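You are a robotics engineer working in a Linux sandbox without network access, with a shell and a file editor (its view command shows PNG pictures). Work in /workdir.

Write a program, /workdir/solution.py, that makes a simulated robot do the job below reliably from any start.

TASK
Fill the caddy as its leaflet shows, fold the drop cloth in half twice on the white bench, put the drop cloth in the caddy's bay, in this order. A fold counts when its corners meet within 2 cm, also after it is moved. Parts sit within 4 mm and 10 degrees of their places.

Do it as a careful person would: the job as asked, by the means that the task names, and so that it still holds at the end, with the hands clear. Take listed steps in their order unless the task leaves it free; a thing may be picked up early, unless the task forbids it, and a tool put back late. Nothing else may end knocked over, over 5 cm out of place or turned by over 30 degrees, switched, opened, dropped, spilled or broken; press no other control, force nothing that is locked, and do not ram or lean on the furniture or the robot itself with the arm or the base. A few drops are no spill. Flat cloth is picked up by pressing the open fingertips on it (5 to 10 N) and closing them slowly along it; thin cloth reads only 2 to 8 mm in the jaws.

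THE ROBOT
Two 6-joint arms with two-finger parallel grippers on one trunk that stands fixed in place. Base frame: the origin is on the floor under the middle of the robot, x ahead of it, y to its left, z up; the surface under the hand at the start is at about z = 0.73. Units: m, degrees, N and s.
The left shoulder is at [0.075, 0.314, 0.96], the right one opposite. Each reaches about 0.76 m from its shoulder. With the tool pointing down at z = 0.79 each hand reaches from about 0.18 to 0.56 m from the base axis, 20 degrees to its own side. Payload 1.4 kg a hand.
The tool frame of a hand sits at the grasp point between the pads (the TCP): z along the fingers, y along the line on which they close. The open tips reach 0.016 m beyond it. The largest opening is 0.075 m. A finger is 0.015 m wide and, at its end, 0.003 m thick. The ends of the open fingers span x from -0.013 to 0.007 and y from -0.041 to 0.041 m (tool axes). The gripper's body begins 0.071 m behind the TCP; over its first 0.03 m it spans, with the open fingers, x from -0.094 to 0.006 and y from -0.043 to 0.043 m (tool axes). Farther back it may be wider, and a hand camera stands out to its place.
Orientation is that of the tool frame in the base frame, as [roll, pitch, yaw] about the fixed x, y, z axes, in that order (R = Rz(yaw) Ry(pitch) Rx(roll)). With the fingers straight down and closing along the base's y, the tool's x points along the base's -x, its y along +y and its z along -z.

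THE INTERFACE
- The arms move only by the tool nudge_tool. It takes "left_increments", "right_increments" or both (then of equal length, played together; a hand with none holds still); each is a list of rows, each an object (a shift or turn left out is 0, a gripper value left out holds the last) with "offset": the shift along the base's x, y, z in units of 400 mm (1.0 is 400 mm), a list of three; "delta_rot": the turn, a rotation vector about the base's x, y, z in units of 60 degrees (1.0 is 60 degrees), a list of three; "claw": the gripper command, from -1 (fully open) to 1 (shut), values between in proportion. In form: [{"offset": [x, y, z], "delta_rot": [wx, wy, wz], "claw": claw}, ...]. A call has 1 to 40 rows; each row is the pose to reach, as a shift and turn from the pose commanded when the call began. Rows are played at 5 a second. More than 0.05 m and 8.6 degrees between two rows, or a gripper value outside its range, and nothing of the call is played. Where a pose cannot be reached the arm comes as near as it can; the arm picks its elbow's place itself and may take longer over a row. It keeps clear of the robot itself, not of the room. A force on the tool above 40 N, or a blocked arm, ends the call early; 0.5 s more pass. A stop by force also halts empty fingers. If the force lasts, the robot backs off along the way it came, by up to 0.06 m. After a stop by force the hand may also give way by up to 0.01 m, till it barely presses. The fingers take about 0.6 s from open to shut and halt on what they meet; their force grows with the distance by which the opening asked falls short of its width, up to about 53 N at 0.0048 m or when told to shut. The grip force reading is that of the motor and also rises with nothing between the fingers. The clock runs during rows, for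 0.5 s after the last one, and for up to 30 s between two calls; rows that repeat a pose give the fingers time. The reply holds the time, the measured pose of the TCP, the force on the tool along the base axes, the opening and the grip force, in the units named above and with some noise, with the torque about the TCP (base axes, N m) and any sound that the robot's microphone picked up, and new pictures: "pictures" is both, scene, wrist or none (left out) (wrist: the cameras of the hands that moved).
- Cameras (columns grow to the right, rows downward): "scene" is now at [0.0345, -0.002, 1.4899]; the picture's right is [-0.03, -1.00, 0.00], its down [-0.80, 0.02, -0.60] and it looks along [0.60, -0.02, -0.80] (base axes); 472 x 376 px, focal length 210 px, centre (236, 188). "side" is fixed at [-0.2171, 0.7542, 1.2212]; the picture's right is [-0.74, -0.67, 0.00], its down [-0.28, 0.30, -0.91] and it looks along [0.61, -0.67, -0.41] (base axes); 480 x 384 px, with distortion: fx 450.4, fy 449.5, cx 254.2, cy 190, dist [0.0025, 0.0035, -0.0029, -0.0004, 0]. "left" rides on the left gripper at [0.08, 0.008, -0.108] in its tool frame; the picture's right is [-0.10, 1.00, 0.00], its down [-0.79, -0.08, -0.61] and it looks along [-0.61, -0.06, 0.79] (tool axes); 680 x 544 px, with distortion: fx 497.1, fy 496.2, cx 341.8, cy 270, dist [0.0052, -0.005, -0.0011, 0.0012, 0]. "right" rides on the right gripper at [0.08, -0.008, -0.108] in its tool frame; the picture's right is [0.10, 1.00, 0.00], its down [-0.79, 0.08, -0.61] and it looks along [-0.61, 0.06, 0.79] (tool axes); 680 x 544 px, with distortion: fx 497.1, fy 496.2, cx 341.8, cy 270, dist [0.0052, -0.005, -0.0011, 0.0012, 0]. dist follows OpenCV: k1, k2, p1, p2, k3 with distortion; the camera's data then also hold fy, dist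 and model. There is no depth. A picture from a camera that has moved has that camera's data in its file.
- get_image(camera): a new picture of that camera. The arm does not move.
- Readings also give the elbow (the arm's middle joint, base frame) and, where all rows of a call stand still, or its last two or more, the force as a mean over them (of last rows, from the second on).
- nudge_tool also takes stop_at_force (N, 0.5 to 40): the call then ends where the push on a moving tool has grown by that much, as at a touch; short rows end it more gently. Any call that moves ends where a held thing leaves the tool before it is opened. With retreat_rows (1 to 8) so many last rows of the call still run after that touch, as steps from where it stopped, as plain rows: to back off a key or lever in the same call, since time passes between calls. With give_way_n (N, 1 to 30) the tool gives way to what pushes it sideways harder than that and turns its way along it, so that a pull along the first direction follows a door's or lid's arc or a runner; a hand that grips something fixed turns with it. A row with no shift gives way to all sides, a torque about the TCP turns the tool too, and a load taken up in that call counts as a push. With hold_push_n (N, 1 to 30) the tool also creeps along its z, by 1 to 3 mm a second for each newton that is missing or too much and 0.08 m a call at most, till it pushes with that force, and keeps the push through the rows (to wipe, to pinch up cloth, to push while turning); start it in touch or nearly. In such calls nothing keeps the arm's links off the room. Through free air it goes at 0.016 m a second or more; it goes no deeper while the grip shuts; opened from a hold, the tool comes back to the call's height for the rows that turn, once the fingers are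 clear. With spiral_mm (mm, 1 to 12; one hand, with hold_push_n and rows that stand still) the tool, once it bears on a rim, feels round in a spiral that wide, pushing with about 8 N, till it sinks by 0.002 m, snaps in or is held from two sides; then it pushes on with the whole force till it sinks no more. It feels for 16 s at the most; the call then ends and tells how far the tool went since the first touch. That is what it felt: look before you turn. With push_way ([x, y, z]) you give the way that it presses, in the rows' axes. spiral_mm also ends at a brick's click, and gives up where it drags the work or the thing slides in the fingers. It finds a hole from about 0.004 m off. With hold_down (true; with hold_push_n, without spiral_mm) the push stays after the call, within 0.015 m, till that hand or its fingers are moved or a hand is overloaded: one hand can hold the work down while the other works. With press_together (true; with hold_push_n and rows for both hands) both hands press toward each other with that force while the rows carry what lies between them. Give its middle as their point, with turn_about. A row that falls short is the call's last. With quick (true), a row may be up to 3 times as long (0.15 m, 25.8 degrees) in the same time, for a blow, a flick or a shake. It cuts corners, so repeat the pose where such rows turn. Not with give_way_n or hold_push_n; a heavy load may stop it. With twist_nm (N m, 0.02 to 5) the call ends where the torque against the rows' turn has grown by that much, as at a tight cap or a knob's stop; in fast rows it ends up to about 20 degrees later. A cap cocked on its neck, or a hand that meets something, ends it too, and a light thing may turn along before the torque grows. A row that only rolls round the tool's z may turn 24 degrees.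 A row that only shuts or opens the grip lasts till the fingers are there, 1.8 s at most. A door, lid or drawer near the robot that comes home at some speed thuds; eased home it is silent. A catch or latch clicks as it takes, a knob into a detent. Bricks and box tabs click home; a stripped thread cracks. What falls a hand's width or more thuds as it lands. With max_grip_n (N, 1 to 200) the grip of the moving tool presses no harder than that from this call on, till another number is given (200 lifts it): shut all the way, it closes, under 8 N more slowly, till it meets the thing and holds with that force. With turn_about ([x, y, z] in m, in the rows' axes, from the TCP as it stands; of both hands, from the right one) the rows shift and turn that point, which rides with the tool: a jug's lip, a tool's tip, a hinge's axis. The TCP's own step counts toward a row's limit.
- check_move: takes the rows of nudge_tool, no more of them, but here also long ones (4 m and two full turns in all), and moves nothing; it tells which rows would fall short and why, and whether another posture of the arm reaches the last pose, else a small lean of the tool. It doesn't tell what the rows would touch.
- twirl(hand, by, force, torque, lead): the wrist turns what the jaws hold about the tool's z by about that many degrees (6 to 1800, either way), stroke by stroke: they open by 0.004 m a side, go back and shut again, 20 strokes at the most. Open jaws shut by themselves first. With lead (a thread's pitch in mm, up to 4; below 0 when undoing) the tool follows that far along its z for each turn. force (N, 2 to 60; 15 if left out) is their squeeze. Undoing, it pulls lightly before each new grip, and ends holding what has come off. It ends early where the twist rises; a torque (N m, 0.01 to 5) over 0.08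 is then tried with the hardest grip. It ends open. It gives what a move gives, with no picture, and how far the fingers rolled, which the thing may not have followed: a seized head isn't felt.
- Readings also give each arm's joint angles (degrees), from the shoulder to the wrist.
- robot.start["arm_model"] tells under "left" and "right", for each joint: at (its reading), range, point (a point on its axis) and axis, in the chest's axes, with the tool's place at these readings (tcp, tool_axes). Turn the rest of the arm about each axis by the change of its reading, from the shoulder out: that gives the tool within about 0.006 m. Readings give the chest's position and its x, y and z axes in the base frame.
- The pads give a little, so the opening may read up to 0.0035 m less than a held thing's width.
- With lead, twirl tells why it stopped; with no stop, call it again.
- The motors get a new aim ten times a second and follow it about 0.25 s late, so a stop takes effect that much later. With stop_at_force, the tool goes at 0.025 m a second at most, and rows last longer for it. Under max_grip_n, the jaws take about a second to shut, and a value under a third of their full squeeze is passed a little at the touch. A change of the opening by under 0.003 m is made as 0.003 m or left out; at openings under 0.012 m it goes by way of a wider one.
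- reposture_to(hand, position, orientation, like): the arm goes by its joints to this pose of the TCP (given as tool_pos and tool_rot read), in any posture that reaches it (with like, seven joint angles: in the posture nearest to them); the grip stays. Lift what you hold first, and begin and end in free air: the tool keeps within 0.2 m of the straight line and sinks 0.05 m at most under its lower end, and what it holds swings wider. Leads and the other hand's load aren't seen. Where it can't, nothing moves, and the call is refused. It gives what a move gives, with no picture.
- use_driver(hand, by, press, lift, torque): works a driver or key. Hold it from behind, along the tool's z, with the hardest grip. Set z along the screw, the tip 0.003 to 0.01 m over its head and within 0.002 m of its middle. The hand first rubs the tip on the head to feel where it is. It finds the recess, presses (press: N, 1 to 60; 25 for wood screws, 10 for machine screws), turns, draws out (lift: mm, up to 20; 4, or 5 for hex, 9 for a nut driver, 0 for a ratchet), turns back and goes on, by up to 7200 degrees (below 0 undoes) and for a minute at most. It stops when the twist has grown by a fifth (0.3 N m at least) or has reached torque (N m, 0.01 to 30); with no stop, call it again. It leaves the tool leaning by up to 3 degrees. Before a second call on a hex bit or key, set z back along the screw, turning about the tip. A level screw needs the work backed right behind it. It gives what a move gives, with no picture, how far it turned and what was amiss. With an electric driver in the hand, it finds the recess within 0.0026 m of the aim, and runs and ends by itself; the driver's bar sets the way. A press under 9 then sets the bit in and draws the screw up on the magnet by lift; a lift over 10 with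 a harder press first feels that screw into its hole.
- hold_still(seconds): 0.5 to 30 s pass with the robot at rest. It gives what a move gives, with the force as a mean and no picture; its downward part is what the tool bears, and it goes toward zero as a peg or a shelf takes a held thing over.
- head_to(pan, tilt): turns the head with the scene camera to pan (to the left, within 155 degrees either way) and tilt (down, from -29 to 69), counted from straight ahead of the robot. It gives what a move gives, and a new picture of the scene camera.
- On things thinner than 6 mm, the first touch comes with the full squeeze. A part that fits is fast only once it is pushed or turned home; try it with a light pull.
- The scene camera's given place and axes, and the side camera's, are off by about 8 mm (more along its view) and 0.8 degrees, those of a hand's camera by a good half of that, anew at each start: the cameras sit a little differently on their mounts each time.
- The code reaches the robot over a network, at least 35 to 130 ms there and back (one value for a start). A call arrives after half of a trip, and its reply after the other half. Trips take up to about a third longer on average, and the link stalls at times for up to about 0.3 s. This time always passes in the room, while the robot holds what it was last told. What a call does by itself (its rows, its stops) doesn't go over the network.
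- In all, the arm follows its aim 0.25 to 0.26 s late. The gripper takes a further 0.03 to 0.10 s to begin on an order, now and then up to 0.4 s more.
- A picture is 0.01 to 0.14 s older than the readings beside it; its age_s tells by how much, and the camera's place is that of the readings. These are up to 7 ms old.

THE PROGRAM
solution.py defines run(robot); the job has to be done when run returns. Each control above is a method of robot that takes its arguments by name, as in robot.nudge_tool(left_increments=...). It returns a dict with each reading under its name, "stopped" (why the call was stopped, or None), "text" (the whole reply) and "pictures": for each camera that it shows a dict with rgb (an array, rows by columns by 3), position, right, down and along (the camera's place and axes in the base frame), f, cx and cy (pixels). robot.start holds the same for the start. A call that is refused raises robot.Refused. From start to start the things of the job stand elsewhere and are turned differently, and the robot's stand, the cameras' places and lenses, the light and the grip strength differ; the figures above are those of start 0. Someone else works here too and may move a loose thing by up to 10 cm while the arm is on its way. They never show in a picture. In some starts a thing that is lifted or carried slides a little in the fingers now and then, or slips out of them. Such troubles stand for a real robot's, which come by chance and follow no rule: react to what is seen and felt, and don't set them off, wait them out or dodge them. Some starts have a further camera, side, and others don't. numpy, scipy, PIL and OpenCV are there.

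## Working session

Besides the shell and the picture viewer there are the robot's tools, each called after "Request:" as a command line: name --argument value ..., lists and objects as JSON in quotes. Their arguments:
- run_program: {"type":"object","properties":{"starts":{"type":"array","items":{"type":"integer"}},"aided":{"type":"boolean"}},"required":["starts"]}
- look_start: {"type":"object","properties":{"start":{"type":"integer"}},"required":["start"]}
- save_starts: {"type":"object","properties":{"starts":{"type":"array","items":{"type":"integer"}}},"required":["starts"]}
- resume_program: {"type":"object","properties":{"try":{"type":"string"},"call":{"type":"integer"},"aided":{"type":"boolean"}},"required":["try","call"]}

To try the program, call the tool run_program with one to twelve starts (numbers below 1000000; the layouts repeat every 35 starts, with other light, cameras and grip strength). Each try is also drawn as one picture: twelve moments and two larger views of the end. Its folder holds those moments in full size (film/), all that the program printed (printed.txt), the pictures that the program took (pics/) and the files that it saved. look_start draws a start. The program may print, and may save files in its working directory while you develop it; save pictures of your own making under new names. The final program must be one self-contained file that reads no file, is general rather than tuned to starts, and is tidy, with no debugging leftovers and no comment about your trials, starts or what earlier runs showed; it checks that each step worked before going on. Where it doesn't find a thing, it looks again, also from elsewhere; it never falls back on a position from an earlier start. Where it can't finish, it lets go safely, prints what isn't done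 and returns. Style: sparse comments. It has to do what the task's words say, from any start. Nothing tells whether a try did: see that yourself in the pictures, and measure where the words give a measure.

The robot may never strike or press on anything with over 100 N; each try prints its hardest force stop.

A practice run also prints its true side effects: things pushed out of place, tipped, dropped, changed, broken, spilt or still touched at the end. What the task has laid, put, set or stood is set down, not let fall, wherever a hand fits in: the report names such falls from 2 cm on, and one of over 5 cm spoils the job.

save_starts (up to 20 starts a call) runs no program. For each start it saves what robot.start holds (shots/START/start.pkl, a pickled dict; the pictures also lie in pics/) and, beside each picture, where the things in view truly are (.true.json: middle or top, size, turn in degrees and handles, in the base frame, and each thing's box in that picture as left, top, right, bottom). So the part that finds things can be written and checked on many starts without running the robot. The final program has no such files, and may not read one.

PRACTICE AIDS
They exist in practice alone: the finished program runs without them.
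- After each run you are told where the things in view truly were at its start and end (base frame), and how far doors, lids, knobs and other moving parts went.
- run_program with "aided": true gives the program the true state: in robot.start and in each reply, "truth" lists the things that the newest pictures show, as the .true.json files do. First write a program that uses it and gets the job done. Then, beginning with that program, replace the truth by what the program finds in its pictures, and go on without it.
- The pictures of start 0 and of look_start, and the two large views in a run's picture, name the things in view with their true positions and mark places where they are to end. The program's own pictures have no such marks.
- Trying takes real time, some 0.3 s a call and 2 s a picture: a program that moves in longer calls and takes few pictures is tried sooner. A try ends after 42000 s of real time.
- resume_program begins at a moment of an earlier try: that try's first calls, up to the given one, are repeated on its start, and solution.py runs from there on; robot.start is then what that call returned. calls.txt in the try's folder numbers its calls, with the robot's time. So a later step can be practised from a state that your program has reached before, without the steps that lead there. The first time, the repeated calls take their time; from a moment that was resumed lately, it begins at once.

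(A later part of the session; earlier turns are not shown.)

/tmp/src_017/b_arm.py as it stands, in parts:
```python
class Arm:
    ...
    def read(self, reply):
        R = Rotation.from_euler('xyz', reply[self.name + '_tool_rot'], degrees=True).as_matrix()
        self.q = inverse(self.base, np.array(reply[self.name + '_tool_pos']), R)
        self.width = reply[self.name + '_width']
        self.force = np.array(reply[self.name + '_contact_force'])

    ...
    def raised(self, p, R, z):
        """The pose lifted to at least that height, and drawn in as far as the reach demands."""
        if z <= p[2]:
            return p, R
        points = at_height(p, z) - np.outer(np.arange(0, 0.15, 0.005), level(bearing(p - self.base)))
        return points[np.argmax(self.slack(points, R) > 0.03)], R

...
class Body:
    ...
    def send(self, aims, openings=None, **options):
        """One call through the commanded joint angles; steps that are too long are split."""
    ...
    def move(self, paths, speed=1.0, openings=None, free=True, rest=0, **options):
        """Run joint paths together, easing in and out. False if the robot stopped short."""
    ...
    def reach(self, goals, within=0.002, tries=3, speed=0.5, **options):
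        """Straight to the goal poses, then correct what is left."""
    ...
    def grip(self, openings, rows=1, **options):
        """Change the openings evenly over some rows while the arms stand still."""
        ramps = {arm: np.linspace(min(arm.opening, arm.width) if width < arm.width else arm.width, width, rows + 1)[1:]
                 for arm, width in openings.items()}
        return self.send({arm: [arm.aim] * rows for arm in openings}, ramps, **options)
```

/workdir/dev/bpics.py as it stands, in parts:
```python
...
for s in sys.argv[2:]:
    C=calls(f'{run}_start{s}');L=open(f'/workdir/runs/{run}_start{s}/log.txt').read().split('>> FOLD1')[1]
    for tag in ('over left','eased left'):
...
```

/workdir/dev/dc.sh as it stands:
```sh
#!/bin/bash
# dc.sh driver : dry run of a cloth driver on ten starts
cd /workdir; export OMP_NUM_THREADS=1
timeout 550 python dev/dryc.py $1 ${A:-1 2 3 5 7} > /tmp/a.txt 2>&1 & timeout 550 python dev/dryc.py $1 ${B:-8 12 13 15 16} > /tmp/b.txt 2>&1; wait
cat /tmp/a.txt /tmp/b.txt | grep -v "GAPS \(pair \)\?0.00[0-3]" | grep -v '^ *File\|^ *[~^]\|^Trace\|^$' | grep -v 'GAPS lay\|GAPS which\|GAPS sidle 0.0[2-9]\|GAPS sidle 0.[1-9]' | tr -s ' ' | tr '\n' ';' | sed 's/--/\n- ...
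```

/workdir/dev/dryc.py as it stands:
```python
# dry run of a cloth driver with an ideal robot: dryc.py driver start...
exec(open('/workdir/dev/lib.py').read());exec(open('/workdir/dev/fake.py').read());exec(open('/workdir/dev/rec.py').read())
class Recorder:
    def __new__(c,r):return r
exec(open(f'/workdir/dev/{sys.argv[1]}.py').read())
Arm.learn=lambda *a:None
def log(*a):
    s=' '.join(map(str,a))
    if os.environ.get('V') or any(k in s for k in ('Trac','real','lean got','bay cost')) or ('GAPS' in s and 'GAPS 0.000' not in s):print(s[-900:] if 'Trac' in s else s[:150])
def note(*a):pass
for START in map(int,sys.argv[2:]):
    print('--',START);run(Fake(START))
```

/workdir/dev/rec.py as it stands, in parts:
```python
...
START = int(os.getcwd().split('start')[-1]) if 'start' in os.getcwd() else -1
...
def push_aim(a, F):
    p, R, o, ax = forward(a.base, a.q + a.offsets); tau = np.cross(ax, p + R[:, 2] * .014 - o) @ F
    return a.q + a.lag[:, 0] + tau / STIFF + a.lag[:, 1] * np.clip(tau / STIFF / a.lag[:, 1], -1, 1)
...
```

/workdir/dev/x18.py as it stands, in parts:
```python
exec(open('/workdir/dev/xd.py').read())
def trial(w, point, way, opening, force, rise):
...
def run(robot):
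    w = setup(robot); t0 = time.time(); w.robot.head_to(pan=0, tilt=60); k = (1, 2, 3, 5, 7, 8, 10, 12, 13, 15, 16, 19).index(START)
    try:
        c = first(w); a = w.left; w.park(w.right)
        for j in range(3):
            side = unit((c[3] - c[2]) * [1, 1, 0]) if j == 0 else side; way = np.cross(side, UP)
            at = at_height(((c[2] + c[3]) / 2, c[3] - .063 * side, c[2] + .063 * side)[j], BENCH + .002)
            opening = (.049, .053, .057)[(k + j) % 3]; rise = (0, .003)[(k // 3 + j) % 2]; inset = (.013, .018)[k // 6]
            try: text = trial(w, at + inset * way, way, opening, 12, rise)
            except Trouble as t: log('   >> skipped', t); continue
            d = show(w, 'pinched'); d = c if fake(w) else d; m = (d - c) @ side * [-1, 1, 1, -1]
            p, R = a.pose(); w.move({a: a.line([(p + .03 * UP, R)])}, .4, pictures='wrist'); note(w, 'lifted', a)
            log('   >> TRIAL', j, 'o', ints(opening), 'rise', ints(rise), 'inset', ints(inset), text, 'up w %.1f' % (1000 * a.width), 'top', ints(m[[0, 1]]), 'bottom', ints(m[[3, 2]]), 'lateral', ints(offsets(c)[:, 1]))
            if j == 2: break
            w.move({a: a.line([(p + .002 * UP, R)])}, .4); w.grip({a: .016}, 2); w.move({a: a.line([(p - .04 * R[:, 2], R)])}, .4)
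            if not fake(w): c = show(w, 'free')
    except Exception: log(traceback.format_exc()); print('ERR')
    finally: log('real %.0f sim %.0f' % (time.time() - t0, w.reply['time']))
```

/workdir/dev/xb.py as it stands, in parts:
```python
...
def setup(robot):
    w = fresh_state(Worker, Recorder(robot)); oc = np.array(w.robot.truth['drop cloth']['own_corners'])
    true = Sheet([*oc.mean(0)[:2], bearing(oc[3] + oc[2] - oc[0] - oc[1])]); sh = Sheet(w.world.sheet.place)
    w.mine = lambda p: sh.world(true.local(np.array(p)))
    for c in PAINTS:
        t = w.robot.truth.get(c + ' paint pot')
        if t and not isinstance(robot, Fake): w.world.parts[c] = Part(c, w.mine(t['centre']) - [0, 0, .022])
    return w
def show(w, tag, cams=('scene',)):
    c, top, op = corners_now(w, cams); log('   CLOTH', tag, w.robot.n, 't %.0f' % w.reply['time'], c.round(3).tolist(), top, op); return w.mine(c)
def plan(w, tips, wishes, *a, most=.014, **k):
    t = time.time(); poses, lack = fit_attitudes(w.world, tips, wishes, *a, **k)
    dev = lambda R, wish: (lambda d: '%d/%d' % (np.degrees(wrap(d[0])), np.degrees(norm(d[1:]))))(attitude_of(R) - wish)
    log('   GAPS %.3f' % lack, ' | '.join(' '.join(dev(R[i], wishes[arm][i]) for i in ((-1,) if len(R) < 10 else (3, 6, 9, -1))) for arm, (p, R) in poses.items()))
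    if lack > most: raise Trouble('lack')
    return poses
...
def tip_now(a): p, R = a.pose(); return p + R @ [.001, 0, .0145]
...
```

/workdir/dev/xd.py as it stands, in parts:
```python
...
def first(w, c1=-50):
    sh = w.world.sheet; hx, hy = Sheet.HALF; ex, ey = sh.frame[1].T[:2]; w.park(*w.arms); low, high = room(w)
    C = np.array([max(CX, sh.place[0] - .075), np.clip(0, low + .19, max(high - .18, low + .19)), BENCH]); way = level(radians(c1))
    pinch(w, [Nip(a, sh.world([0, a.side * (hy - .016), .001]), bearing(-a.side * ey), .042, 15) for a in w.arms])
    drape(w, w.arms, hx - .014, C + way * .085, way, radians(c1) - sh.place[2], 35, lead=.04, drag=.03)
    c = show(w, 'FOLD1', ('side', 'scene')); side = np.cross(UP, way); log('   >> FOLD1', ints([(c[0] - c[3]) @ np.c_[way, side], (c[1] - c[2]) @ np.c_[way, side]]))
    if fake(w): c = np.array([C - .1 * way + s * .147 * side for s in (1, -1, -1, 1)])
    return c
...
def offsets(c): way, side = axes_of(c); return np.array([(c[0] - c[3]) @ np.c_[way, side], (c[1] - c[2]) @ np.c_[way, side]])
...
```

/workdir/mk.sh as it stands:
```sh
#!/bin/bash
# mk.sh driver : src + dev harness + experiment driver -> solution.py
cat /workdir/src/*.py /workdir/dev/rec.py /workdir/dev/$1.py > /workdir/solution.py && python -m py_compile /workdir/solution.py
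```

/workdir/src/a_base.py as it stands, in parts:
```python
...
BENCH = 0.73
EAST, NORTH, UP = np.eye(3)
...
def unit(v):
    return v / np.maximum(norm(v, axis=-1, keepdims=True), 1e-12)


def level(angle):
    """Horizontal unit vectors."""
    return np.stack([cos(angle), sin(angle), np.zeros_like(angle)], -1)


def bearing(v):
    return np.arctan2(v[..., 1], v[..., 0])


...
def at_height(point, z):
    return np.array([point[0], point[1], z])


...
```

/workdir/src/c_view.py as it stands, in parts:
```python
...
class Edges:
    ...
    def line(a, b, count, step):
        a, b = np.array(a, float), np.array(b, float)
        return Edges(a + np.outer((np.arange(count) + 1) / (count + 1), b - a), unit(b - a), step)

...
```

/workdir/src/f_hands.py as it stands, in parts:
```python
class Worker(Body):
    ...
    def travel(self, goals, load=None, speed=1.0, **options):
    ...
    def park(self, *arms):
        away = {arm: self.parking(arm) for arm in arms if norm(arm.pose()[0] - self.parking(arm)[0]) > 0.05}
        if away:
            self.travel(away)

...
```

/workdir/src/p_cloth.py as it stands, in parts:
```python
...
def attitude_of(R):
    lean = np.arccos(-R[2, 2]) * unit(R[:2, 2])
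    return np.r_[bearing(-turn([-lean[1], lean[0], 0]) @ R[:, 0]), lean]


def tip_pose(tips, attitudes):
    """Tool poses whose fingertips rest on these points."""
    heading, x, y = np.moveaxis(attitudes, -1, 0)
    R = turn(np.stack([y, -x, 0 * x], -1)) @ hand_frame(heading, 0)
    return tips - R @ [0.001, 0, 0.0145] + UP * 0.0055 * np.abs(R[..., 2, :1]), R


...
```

```bash
cd /workdir; sed -n '/^ints = /,/^def first/p' dev/x14.py | head -30; cat src/f_hands.py; cat src/e_world.py
```

```text
ints = lambda a: str((1000 * np.asarray(a)).round().astype(int).tolist()).replace(' ', '')
fake = lambda w: isinstance(w.robot, Fake)
def near(a, point, heading): radial = bearing(point - a.base); return radial + wrap(heading - radial)
def sidle(w, a, pose, **k):
    other, = set(w.arms) - {a}; best = -1, None
    for back in (0, .09, .18, .24):
        try:
            via = pose[0] - back * level(bearing(pose[0] - a.base)) + .3 * back * UP, pose[1]
            if trunk_clearance(a, hand_spheres(OPEN), *via) < .012: via = pose[0] + back * (a.side * NORTH + .3 * UP), pose[1]
            path = w.route(a, via); path = np.vstack([path, a.line([pose], path[-1])])
        except Trouble: continue
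        best = max(best, (arms_gap({a: path, other: other.q}, .05).min(), path), key=lambda o: o[0])
        if best[0] > .018: break
    log('   GAPS sidle %.3f back %.2f' % (best[0], back))
    if best[0] < .005: raise Trouble('no way')
    w.move({a: best[1]}, **k)
def first(w):


class Worker(Body):
    """Moves about the bench and looks at it."""

    def __init__(self, robot):
        super().__init__(robot)
        self.world = None

    def picture(self, arm):
        """What the arm's camera shows now."""
        pictures = self.reply.get('pictures') or {}
        if arm.name not in pictures:
            pictures = self.robot.get_image(camera=arm.name)['pictures']
        return View(pictures[arm.name], arm).hide_gripper()

    def parking(self, arm):
        out = radians(72) * arm.side
        return at_height(arm.base + 0.33 * level(out), 0.98), hand_frame(out, 0.1)

    def route(self, arm, pose, load=None, start=None):
        """The lowest joint path to the pose that keeps clear of everything."""
        spheres = hand_spheres(max(arm.opening, arm.width))
        spheres = spheres if load is None else np.vstack([spheres, load.spheres()])
        skip = () if load is None else (load.name,)
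        start = arm.q if start is None else start
        ends = arm.pose(start), pose
        best = -1, None
        for z in np.arange(min(ends[0][0][2], pose[0][2]), 1.02, 0.025):
            over = [arm.raised(p, R, z) for p, R in ends]
            try:
                rise = arm.line(over[:1], start)
                across = arm.arc(over[1], rise[-1])
                path = np.vstack([rise, across, arm.line([pose], across[-1])])
            except Trouble:
                continue
            p, R = arm.pose(path)
            wanted = np.minimum(0.02, 0.25 * np.minimum(norm(p - p[0], axis=1), norm(p - p[-1], axis=1)))
            margins = self.world.clearance(spheres, p, R, skip) - wanted, 4 * (trunk_clearance(arm, spheres, p, R) - 0.4 * wanted)
            margin = min(m.min() - min(0, m[0], m[-1]) for m in margins)
            best = max(best, (margin, path), key=lambda option: option[0])
            if margin >= -0.001:
                break
        if best[0] < -0.015:
            raise Trouble(f'no free way for the {arm.name} hand')
        return best[1]

    def travel(self, goals, load=None, speed=1.0, **options):
        paths = {arm: self.route(arm, pose, load) for arm, pose in goals.items()}
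        for idle in set(self.arms) - set(goals):
            if arms_gap({**paths, idle: idle.q}, OPEN).min() < 0.06:
                self.move({idle: self.route(idle, self.parking(idle))})
        self.move(paths, speed, **options)
        for arm, (p, _) in goals.items():
            if norm(arm.pose()[0] - p) > 0.03:
                raise Blocked(f'the {arm.name} hand was stopped on its way')

    def park(self, *arms):
        away = {arm: self.parking(arm) for arm in arms if norm(arm.pose()[0] - self.parking(arm)[0]) > 0.05}
        if away:
            self.travel(away)

    def viewpoint(self, arm, target, distance, swing, pitch, lowest=0.9, row=130):
        """The usable pose nearest to one that shows target in that row, swing degrees off the arm's direction."""
        swings, pitches, distances = (a.ravel() for a in np.meshgrid(
            np.arange(-60, 61, 15), np.arange(-25, 46, 10), np.arange(-0.09, 0.16, 0.03)))
        R = hand_frame(bearing(target - arm.base) + radians(swing + swings), radians(pitches))
        ray = R @ arm.eye[1] @ unit(np.array([0, (row - 270) / 497, 1]))
        p = target - ray * (distance + distances)[:, None] - R @ arm.eye[0]
        cost = np.abs(swings) / 30 + np.abs(pitches - pitch) / 20 + np.abs(distances) / 0.05
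        cost += 100 * ((arm.slack(p, R) < 0.08) | (p[:, 2] < lowest) | (trunk_clearance(arm, hand_spheres(OPEN), p, R) < 0.02))
        cost += 100 * (self.world.clearance(hand_spheres(OPEN), p, R) < 0.03) + 100 * (np.abs(bearing(p - arm.base)) > 1.6)
        best = cost.argmin()
        return (p[best], R[best]) if cost[best] < 100 else None

    def overview(self):
        """Rough places of caddy, board and cloth from the head camera."""
        self.move({arm: arm.arc(self.parking(arm)) for arm in self.arms}, openings={arm: OPEN for arm in self.arms})
        for pan, tilt in ((0, 56), (-12, 50), (12, 62)):
            view = View(self.call('head_to', pan=pan, tilt=tilt)['pictures']['scene'])
            found = [find_landmark(Caddy([0.47, -0.35, 0]), view, radians(np.arange(0, 360, 6))),
                     find_landmark(Board([0.42, 0.28, 0]), view, radians(np.arange(-180, 0, 6))),
                     find_landmark(Sheet([0.45, 0.05, 0]), view, radians(np.arange(-24, 25, 4)))]
            if min(share for _, share in found) > 0.35:
                return World(*(mark for mark, _ in found), self.arms)
        raise Trouble('caddy, board and cloth were not all found')

    def look_down(self):
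        """Pictures of the landmarks from high up and from many sides, with the postures."""
        world = self.world
        holes, board, sheet = world.caddy.world([0, -0.12, 0.02]), world.board.frame[0], world.sheet
        wishes = {self.left: [(board + [-0.06, 0, 0], 0.42, 0, -15), (board + [-0.14, 0.02, 0], 0.36, 10, -25),
                              (board + [0.03, 0.03, 0], 0.36, 50, -5), (board + [0.17, 0.02, 0], 0.36, 0, -15),
                              (board + [0.13, 0, 0], 0.32, -50, 5), (board + [0.1, -0.03, 0], 0.3, 30, 25),
                              (sheet.world([0.08, 0.05, 0]), 0.34, 0, 25), (sheet.world([-0.13, 0.12, 0]), 0.33, -30, 5)],
                  self.right: [(holes, 0.36, 0, -5), (holes, 0.26, -45, 5), (holes, 0.22, 0, 35), (holes, 0.24, 45, 15),
                               (sheet.world([-0.1, -0.08, 0]), 0.33, 20, 5), (sheet.world([0.1, -0.08, 0]), 0.32, -20, 25),
                               (holes, 0.2, 15, -15), (world.caddy.frame[0], 0.36, -15, 15)]}
        shots = {arm: [] for arm in self.arms}
        for pair in zip(*wishes.values()):
            goals = {arm: self.viewpoint(arm, *wish) or self.parking(arm) for arm, wish in zip(wishes, pair)}
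            if goals[self.left][0][1] - goals[self.right][0][1] < 0.25:
                goals[self.right] = self.parking(self.right)
            self.move({arm: arm.arc(pose) for arm, pose in goals.items()}, rest=1, pictures='wrist')
            for arm in goals:
                shots[arm].append((self.reply['pictures'][arm.name], arm.q))
        return shots

    def look_across(self):
        """Low pictures from where each arm reaches over to the other's side."""
        world, views = self.world, []
        for arm, mark in ((self.right, world.board), (self.left, world.caddy)):
            for x, y, pitch, swing in ((0.3, 0.02, 0.4, 0.4), (0.35, 0.08, 0.6, 0)):
                p = np.array([x, 0.5 * world.sheet.place[1] - 0.02 - y * arm.side, 0.875])
                heading = bearing(p - arm.base)
                heading += np.clip(wrap(bearing(mark.frame[0] - p) - heading), -swing, swing)
                with suppress(Trouble):
                    self.travel({arm: (p, hand_frame(heading, pitch))}, rest=1, pictures='wrist')
                    views.append(self.picture(arm))
        return views

    def refine(self, sightings, views):
        """Adjust all to these sightings, and then to ever closer ones in the views."""
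        world = self.world
        for scale in (20, 6, 2):
            adjust(sightings, self.arms, world.landmarks, scale)
        for reach in (5, 3, 2):
            sightings = [s for view in views for s in sight(view, world.landmarks, reach)]
            adjust(sightings, self.arms, world.landmarks, reach / 4)
        world.parts = {i: world.brush_at_home(i) for i in range(3)}
        return sightings

    def survey(self):
        """Calibrate both arms on the landmarks. Gives the left hand's pictures from above."""
        world, views, sightings = self.world, [], []
        for (arm, shots), mark in zip(self.look_down().items(), (world.board, world.caddy)):
            if not calibrate_eye(arm, [picture for picture, _ in shots]):
                raise Trouble(f'the {arm.name} camera does not show its fingers')
            own = [View(picture, arm, q).hide_gripper() for picture, q in shots]
            if calibrate_arm(arm, own, mark) < 150:
                raise Trouble(f'the {arm.name} camera does not show its landmark')
            sheet = sweep(world.sheet, own, 0.04, 0.004, radians(np.arange(-4, 5)), 4)[0][1]
            sightings += [s for view in own for s in sight(view, [mark])]
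            sightings += [(view, world.sheet, *rest) for view in own for _, _, *rest in sight(view, [sheet], 5)]
            views += own
        sightings = self.refine(sightings, views)
        low = [view for view in self.look_across() if lock_on(view, world.landmarks, 35)]
        log('low views', len(low))  #D
        self.refine(sightings + [s for view in low for s in sight(view, world.landmarks)], views + low)
        return [view for view in views if view.arm is self.left]


# ----------------------------------------------------------- room to move

DEPTH = 0.018


class Part:
    """A paint pot (named by its colour) or a brush (numbered), maybe sunk in a hole."""

    def __init__(self, name, foot, axis=UP, sunk=0):
        self.name, self.foot, self.axis = name, np.array(foot, float), np.array(axis, float)
        self.is_pot, self.sunk = name in PAINTS, sunk
        self.radius, self.length = (0.015, 0.044) if self.is_pot else (0.007, 0.098)

    def __str__(self):
        return f'the {self.name} pot' if self.is_pot else f'brush {self.name + 1}'

    @property
    def upright(self):
        return self.axis[2] > 0.8

    @property
    def middle(self):
        return self.along(self.length / 2)

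    def along(self, distance):
        return self.foot + np.multiply.outer(distance, self.axis)

    def moved(self, p, R):
        return Part(self.name, R @ self.foot + p, R @ self.axis, self.sunk)

    def seen_from(self, p, R):
        return Part(self.name, (self.foot - p) @ R, self.axis @ R, self.sunk)

    def reversed(self):
        return Part(self.name, self.along(self.length), -self.axis)

    def levelled(self):
        """Exactly standing or lying, if it nearly is."""
        axis = unit(self.axis * ([0, 0, 1] if abs(self.axis[2]) > 0.99 else [1, 1, 0] if abs(self.axis[2]) < 0.1 else 1))
        return Part(self.name, self.middle - axis * self.length / 2, axis, self.sunk)

    def distance(self, points):
        return cylinder_distance(points - self.middle, self.axis, self.radius, self.length)

    def spheres(self):
        centres = self.along(np.linspace(self.radius, self.length - self.radius, int(self.length / self.radius)))
        return np.c_[centres, np.full(len(centres), 1.1 * self.radius)]


def outside(*excesses):
    return np.sqrt(sum(np.maximum(e, 0) ** 2 for e in excesses)) + np.minimum(reduce(np.maximum, excesses), 0)


def box_distance(points, low, high):
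    return outside(*(np.maximum(a - x, x - b) for x, a, b in zip(np.moveaxis(points, -1, 0), low, high)))


def cylinder_distance(offsets, axis, radius, length):
    axial = offsets @ axis
    radial = np.sqrt(np.abs(np.einsum('...i,...i', offsets, offsets) - axial ** 2))
    return outside(radial - radius, np.abs(axial) - length / 2)


@cache
def hand_spheres(width):
    """The hand as spheres (x, y, z, radius) in the tool frame."""
    spheres = [(80, 0, -108, 24), (45, 0, -125, 14), (-44, 0, -120, 34), (-44, 0, -165, 42)]
    spheres += [(x, y, -86, 17) for x in (-79, -55, -31, -8) for y in (-42, -14, 14, 42)]
    for z, front, thick in ((15, -5, 3), (8, -10, 4.5), (0, -17, 5.5), (-8, -24, 7), (-17, -32, 9), (-28, -42, 14),
                            (-40, -53, 19), (-52, -66, 24), (-64, -82, 24)):
        pad = [(x, 0) for x in np.linspace(front, 6.5, 2 + int(-front / 11))]
        back = [(6.5, thick), (front / 2, 0.7 * thick), (front, 0.3 * thick)]
        spheres += [(x, side * (500 * width + y), z, 0.5) for x, y in pad + back for side in (1, -1)]
    return np.array(spheres) / 1000


def placed(spheres, p, R):
    return spheres[:, :3] @ R.mT + p[..., None, :]


class World:
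    """What is known about the bench."""

    def __init__(self, caddy, board, sheet, arms=()):
        self.arms = arms
        self.caddy, self.board, self.sheet = self.landmarks = caddy, board, sheet
        self.parts = {i: self.brush_at_home(i) for i in range(3)}
        self.done = set()

    def brush_at_home(self, i):
        return Part(i, self.board.world([0.052 * (i - 1), 0.105, Board.TOP]), sunk=DEPTH)

    def seat(self, name):
        """The part as it is to sit in the caddy."""
        return Part(name, self.caddy.world([*Caddy.HOLES[name][:2], Caddy.FLOOR]), sunk=DEPTH)

    def regions(self, points):
        """Which points lie over the bench, the cloth, the board and the caddy."""
        sheet, board, caddy = (mark.local(points)[..., :2] for mark in (self.sheet, self.board, self.caddy))
        bench = (np.abs(points[..., 0] - self.sheet.place[0]) < 0.27) & (np.abs(points[..., 1] + 0.1) < 0.7)
        return bench, *((np.abs(at) < half).all(-1) for at, half in ((sheet, Sheet.HALF), (board, (0.075, 0.145)), (caddy, (0.105, 0.188))))

    def floor(self, points):
        bench, sheet, board, caddy = self.regions(points)
        block = caddy & (self.caddy.local(points)[..., 1] < -0.078)
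        return BENCH + np.select([block, caddy, board, sheet, bench], [Caddy.TOP, Caddy.FLOOR, Board.TOP, 0.001, 0], np.nan)

    def albedo(self, points):
        """The colour of the ground as a multiple of the bench's."""
        bench, sheet, board, caddy = (region[..., None] for region in self.regions(points))
        bench = bench & (points[..., 1:2] < self.board.place[1] + 0.15)
        return np.select([caddy, board, sheet, bench], np.array(
            [(0.8, 0.69, 0.53), (0.77, 0.63, 0.44), (1.22, 1.19, 1.11), (1, 1, 1)]), np.nan)

    def distance(self, points, skip=()):
        """From points to the nearest thing other than the bench top; exact up to some centimetres."""
        def near(centre, radius):
            return box_distance(centre, low, high) < radius + 0.07

        flat = points.reshape(-1, 3).T.copy()
        low, high = flat.min(1, initial=9), flat.max(1, initial=-9)
        sheet = self.sheet.local(points)
        gaps = [np.maximum(0.82 * (Sheet.HALF[0] + 0.02 + 0.7 * sheet[..., 2] - sheet[..., 0]), np.abs(sheet[..., 1] + 0.03) - 0.27)]
        if near(self.caddy.frame[0], 0.215):
            at = self.caddy.local(points)
            gaps += [np.maximum(box_distance(at, (-0.105, -0.078, -1), (0.105, 0.188, Caddy.RIM)),
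                                -box_distance(at, (-0.1, -0.073, Caddy.FLOOR), (0.1, 0.183, 1))),
                     box_distance(at, (-0.105, -0.188, -1), (0.105, -0.078, Caddy.TOP))]
        if near(self.board.frame[0], 0.165):
            at = self.board.local(points)
            gaps += [box_distance(at, (-0.075, -0.145, -1), (0.075, 0.145, Board.TOP)),
                     box_distance(at, (-0.067, 0.09, -1), (0.067, 0.12, 0.03))]
        gaps += [part.distance(points) for name, part in self.parts.items() if name not in skip and near(part.middle, 0.03)]
        return reduce(np.minimum, gaps)

    def clearance(self, spheres, p, R, skip=()):
        points = placed(spheres, p, R)
        return (np.minimum(self.distance(points, skip), points[..., 2] - BENCH + 0.004) - spheres[:, 3]).min(-1)


def arm_spheres(posture, width):
    """Centres and radii of spheres that cover an arm, for one or many postures."""
    p, R, (_, shoulder, elbow, knuckle, wrist, _), axes = posture
    knob = elbow + 0.06 * unit(np.cross(knuckle - elbow, axes[2]))
    links = [(a + t * (b - a), r) for a, b, r in ((shoulder, elbow, 0.04), (knob, knuckle, 0.035)) for t in (0.2, 0.4, 0.6, 0.8)]
    links += [(elbow, 0.055), (knob, 0.048), (knuckle, 0.045), (wrist, 0.04), (wrist + 0.06 * axes[4], 0.038)]
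    hand = hand_spheres(width)
    hand = hand[(hand[:, 3] > 0.01) | (np.arange(len(hand)) % 7 == 0)]
    centres = np.concatenate([np.stack([centre for centre, _ in links], -2), placed(hand, p, R)], -2)
    return centres, np.r_[[r for _, r in links], hand[:, 3]]


def arms_gap(postures, width):
    """Room between the arms: the lesser of the true one and the one that the robot reckons with."""
    gaps = []
    for true in (0, 1):
        (a, ra), (b, rb) = (arm_spheres(arm.chain(q) if true else forward(arm.base, q), width) for arm, q in postures.items())
        squares = (a * a).sum(-1)[..., None] + (b * b).sum(-1)[..., None, :] - 2 * a @ b.mT
        gaps.append((np.sqrt(np.abs(squares)) - ra[:, None] - rb).min((-1, -2)))
    return np.minimum(*gaps)


def trunk_clearance(arm, spheres, p, R):
    """Distance to the robot's own trunk: the lesser of the true one and the one that the robot reckons with."""
    points = np.array([placed(spheres, p, R) + 0.004 * EAST, placed(spheres, *forward(arm.base, arm.joints(p, R))[:2])])
    plate = box_distance(points, (-1, -0.405, 0.79), (0.167, 0.405, 0.86))
    shoulder = cylinder_distance(points - arm.base - 1.05 * UP, UP, 0.09, 0.4)
    return (np.minimum(plate, shoulder) - spheres[:, 3]).min((0, -1)) - arm.shyness
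```

```bash
cd /workdir; for s in 1 2 3 5 7 8 10 12 13 15 16 19; do grep -h "TRIAL" runs/026_start$s/log.txt | sed "s/   >> TRIAL/s$s/"; done | sort -k4,4n -k6,6n; grep -h ">> FOLD1" runs/02[456]_start*/log.txt | tr -d '\n' | sed 's/   >> FOLD1//g'
```

```text
s1 0 o 49 rise 0 inset 13 off [2,-1,2] jam 3.2 w 3.2 z 6 stops 0 up w 3.2 top [22,19] bottom [19,19] lateral [1,2]
s10 0 o 49 rise 0 inset 18 off [-4,-2,0] jam 5.3 w 2.3 z 7 stops 0 up w 2.3 top [3,21] bottom [2,20] lateral [-1,1]
s12 2 o 49 rise 0 inset 18 off [-1,-1,1] jam 3.2 w 3.2 z 5 stops 0 up w 3.2 top [-10,17] bottom [-10,22] lateral [-1,15]
s19 1 o 49 rise 0 inset 18 off [0,1,2] jam 4.6 w 1.9 z 6 stops 0 up w 1.9 top [15,-1] bottom [5,0] lateral [-10,17]
s2 2 o 49 rise 0 inset 13 off [0,1,1] jam 2.2 w 2.2 z 5 stops 0 up w 2.2 top [-5,18] bottom [-3,4] lateral [-24,3]
s8 1 o 49 rise 0 inset 13 off [-1,0,1] jam 8.0 w 7.6 z 6 stops 0 up w 7.4 top [26,-4] bottom [18,-3] lateral [-2,11]
s13 1 o 49 rise 3 inset 18 off [-1,1,0] jam 14.7 w 2.0 z 8 stops 0 up w 2.0 top [12,2] bottom [14,3] lateral [-25,23]
s15 0 o 49 rise 3 inset 18 off [0,1,1] jam 14.4 w 4.2 z 7 stops 0 up w 4.2 top [22,23] bottom [20,20] lateral [1,2]
s16 2 o 49 rise 3 inset 18 off [-1,1,0] jam 14.3 w 3.6 z 8 stops 0 up w 3.6 top [-18,20] bottom [-17,29] lateral [-2,17]
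s3 1 o 49 rise 3 inset 13 off [-1,2,1] jam 14.8 w 2.3 z 8 stops 0 up w 2.3 top [15,-10] bottom [10,-6] lateral [1,30]
s5 0 o 49 rise 3 inset 13 off [-1,0,1] jam 14.5 w 3.0 z 5 stops 0 up w 3.0 top [43,14] bottom [24,14] lateral [0,0]
s7 2 o 49 rise 3 inset 13 off [-1,-1,1] jam 14.7 w 2.2 z 7 stops 0 up w 2.2 top [-12,13] bottom [-8,7] lateral [-27,9]
s12 0 o 53 rise 0 inset 18 off [-1,-1,1] jam 3.8 w 3.8 z 5 stops 0 up w 3.8 top [22,35] bottom [21,23] lateral [2,2]
s13 2 o 53 rise 0 inset 18 off [0,0,-1] jam 7.3 w 2.7 z 3 stops 0 up w 2.7 top [1,19] bottom [2,27] lateral [-34,21]
s15 1 o 53 rise 0 inset 18 off [0,1,1] jam 6.8 w 3.8 z 6 stops 0 up w 3.8 top [24,-4] bottom [22,-3] lateral [-1,7]
s2 0 o 53 rise 0 inset 13 off [1,2,1] jam 3.9 w 3.6 z 5 stops 2 up w 3.6 top [22,22] bottom [19,19] lateral [2,1]
s3 2 o 53 rise 0 inset 13 off [1,0,1] jam 3.4 w 3.4 z 4 stops 0 up w 3.4 top [-7,18] bottom [-3,22] lateral [-2,27]
s5 1 o 53 rise 0 inset 13 off [0,1,1] jam 8.9 w 8.6 z 5 stops 0 up w 8.6 top [19,-1] bottom [22,-2] lateral [-14,-2]
s1 1 o 53 rise 3 inset 13 off [1,1,1] jam 19.5 w 3.2 z 7 stops 0 up w 3.2 top [21,-8] bottom [14,-7] lateral [-1,3]
s10 1 o 53 rise 3 inset 18 off [0,-1,1] jam 18.6 w 3.8 z 6 stops 0 up w 3.8 top [33,-9] bottom [22,-7] lateral [-2,9]
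s16 0 o 53 rise 3 inset 18 off [-1,-1,0] jam 20.3 w 8.5 z 6 stops 0 up w 8.5 top [23,28] bottom [20,19] lateral [4,4]
s19 2 o 53 rise 3 inset 18 off [1,1,2] jam 19.2 w 6.5 z 8 stops 0 up w 3.0 top [-3,15] bottom [-2,21] lateral [-23,16]
s7 0 o 53 rise 3 inset 13 off [2,-1,0] jam 19.5 w 2.2 z 7 stops 0 up w 2.2 top [17,21] bottom [7,17] lateral [0,1]
s8 2 o 53 rise 3 inset 13 off [3,1,2] jam 19.8 w 3.5 z 11 stops 0 up w 3.5 top [-8,26] bottom [-8,27] lateral [-21,10]
s1 2 o 57 rise 0 inset 13 off [2,0,2] jam 9.0 w 8.6 z 6 stops 0 up w 3.2 top [-8,24] bottom [-8,29] lateral [-1,3]
s10 2 o 57 rise 0 inset 18 off [-2,-2,0] jam 9.9 w 9.5 z 4 stops 0 up w 9.5 top [1,23] bottom [0,23] lateral [-13,9]
s13 0 o 57 rise 0 inset 18 off [-1,1,0] jam 9.5 w 9.0 z 4 stops 0 up w 2.7 top [36,20] bottom [22,21] lateral [-2,-1]
s16 1 o 57 rise 0 inset 18 off [0,0,0] jam 3.6 w 3.5 z 4 stops 1 up w 3.5 top [31,-4] bottom [23,-4] lateral [2,16]
s3 0 o 57 rise 0 inset 13 off [-2,1,1] jam 9.6 w 9.6 z 5 stops 0 up w 3.4 top [23,28] bottom [21,22] lateral [2,3]
s7 1 o 57 rise 0 inset 13 off [0,0,0] jam 6.7 w 6.1 z 6 stops 0 up w 3.2 top [33,2] bottom [20,5] lateral [-21,11]
s12 1 o 57 rise 3 inset 18 off [-2,0,1] jam 23.8 w 8.0 z 6 stops 0 up w 7.6 top [26,-7] bottom [22,-7] lateral [1,16]
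s15 2 o 57 rise 3 inset 18 off [-2,1,1] jam 22.4 w 3.4 z 6 stops 0 up w 3.4 top [-12,25] bottom [-11,22] lateral [-1,7]
s19 0 o 57 rise 3 inset 18 off [1,0,2] jam 23.2 w 8.6 z 9 stops 0 up w 8.6 top [19,32] bottom [18,21] lateral [1,1]
s2 1 o 57 rise 3 inset 13 off [-2,1,1] jam 23.8 w 8.4 z 5 stops 0 up w 8.1 top [28,-7] bottom [14,-6] lateral [-1,3]
s5 2 o 57 rise 3 inset 13 off [0,0,1] jam 23.4 w 8.9 z 9 stops 0 up w 8.9 top [-8,20] bottom [-6,20] lateral [-24,-1]
s8 0 o 57 rise 3 inset 13 off [-1,1,2] jam 23.9 w 8.5 z 8 stops 0 up w 8.5 top [15,35] bottom [13,27] lateral [2,2]
 [[-3,2],[-3,2]] [[-9,2],[-5,0]] [[-5,1],[-2,1]] [[-3,2],[-4,3]] [[10,14],[-2,14]] [[-6,3],[-6,3]] [[-4,2],[-6,4]] [[-3,3],[-2,3]] [[-3,2],[-5,2]] [[-7,3],[-7,4]] [[-6,0],[-1,0]] [[-7,3],[-4,1]] [[-7,2],[-3,1]] [[-6,2],[-3,1]] [[-7,3],[-4,3]] [[-2,3],[-4,3]] [[-4,2],[-5,3]] [[-6,2],[-4,1]] [[-7,-1],[-3,0]] [[-5,2],[-4,2]] [[-5,2],[-4,2]] [[-1,-1],[-4,1]] [[-4,2],[-4,2]] [[-8,-1],[-1,-1]] [[-9,2],[-4,2]] [[-10,5],[-5,4]] [[-5,2],[-3,1]] [[-7,2],[-6,1]] [[-2,2],[-6,4]] [[-6,0],[-3,0]] [[-8,0],[-4,0]] [[-7,2],[-4,2]]
```

```bash
cd /workdir
cat > dev/x19.py <<'E'
exec(open('/workdir/dev/xd.py').read())
def tent(w, point, way, side, c, opening, draw, height, lean, force=10, rows=4):
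    a = w.left; n = Nip(a, point, bearing(way), opening, lean)
    pose = tip_pose(n.point, attitude_of(plan(w, {a: np.array([n.point + .03 * UP, n.point])}, {a: [n.wish] * 2}, [3, .5, .5], .06, {a: 0})[a][1][1])); at = lambda dz: a.raised(*pose, pose[0][2] + dz)
    if norm(a.pose()[0] - pose[0]) > .05: w.travel({a: at(.04)}, openings={a: opening})
    w.reach({a: at(.016)}, tries=1, openings={a: opening}); w.reach({a: at(.007)}, .0015, tries=2, speed=.25)
    w.move({a: a.line([(pose[0] - .004 * UP, pose[1])])}, .15, free=False); end = opening - draw; off = None; axes = np.c_[level(n.heading), level(n.heading + pi / 2), UP]
    for attempt in range(3):
        w.send({a: list(np.linspace(a.aim, push_aim(a, -force * UP), 4)[1:])}, {a: min(a.width, opening)}, max_grip_n=200); note(w, 'pressed', a)
        if off is None: off = ints((tip_now(a) - n.point) @ axes)
        k = max(2, round(rows * (a.width - end) / draw)); ok = w.send({a: [a.aim] * k}, {a: np.linspace(min(a.width, opening), end, k + 1)[1:]}); note(w, 'closed', a)
        if ok or a.width < end + .004: break
    jam = a.width; w.send({a: list(np.linspace(a.aim, a.q + a.lag[:, 0], 3))})
    w.reach({a: at(height - .002)}, .0015, tries=2, speed=.25, pictures='wrist'); note(w, 'risen', a); risen = ints((tip_now(a) - n.point) @ axes)
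    d = show(w, 'tent'); d = c if fake(w) else d; m = (d - c) @ side * [-1, 1, 1, -1]
    w.send({a: [a.aim] * 4}, {a: np.linspace(end, 0, 5)[1:]}); w.grip({a: 0}, 2)
    note(w, 'shut', a); return f'off {off} jam {1000 * jam:.0f} stops {attempt} risen {risen} tent {ints(m[[0, 1]])}{ints(m[[3, 2]])} w {1000 * a.width:.1f}'
def run(robot):
    w = setup(robot); t0 = time.time(); w.robot.head_to(pan=0, tilt=60); k = (1, 2, 3, 5, 7, 8, 10, 12, 13, 15, 16, 19).index(START)
    try:
        c = first(w); a = w.left; w.park(w.right)
        for j in range(3):
            side = unit((c[3] - c[2]) * [1, 1, 0]) if j == 0 else side; way = np.cross(side, UP)
            at = at_height(((c[2] + c[3]) / 2, c[3] - .063 * side, c[2] + .063 * side)[j], BENCH + .002)
            opening = (.057, .065)[(k + j) % 2]; draw = (.027, .034)[(k // 2 + j) % 2]; height = (.008, .011, .0095)[(k // 4 + j) % 3]; lean = (25, 12)[(k // 3) % 2]; error = (0, .004, -.004)[k % 3]
            try: text = tent(w, at + .014 * way + error * side, way, side, c, opening, draw, height, lean)
            except Trouble as t: log('   >> skipped', t); continue
            d = show(w, 'pinched'); d = c if fake(w) else d; m = (d - c) @ side * [-1, 1, 1, -1]
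            p, R = a.pose(); w.move({a: a.line([(p + .03 * UP, R)])}, .4, pictures='wrist'); note(w, 'lifted', a)
            log('   >> TRIAL', j, 'o', ints(opening), 'd', ints(draw), 'h', ints(height), 'lean', lean, 'err', ints(error), text, 'up %.1f' % (1000 * a.width), 'shut', ints(m[[0, 1]]) + ints(m[[3, 2]]), 'lat', ints(offsets(c)[:, 1]))
            if j == 2: break
            w.move({a: a.line([(p + .002 * UP, R)])}, .4); w.grip({a: .016}, 2); w.move({a: a.line([(p - .04 * R[:, 2], R)])}, .4)
            if not fake(w): c = show(w, 'free')
    except Exception: log(traceback.format_exc()); print('ERR')
    finally: log('real %.0f sim %.0f' % (time.time() - t0, w.reply['time']))
E
./mk.sh x19; A="1 2 3 10" B="8 12 16 19" dev/dc.sh x19 | cut -c1-420
```

```text
-- 1;real 2 sim 103;
-- 2;real 2 sim 102;
-- 3;real 3 sim 102;
-- 10; 0.016 -4/5;real 2 sim 83;
-- 8;real 3 sim 103;
-- 12;real 3 sim 103;
-- 16;real 4 sim 100;
-- 19;real 4 sim 102;
```

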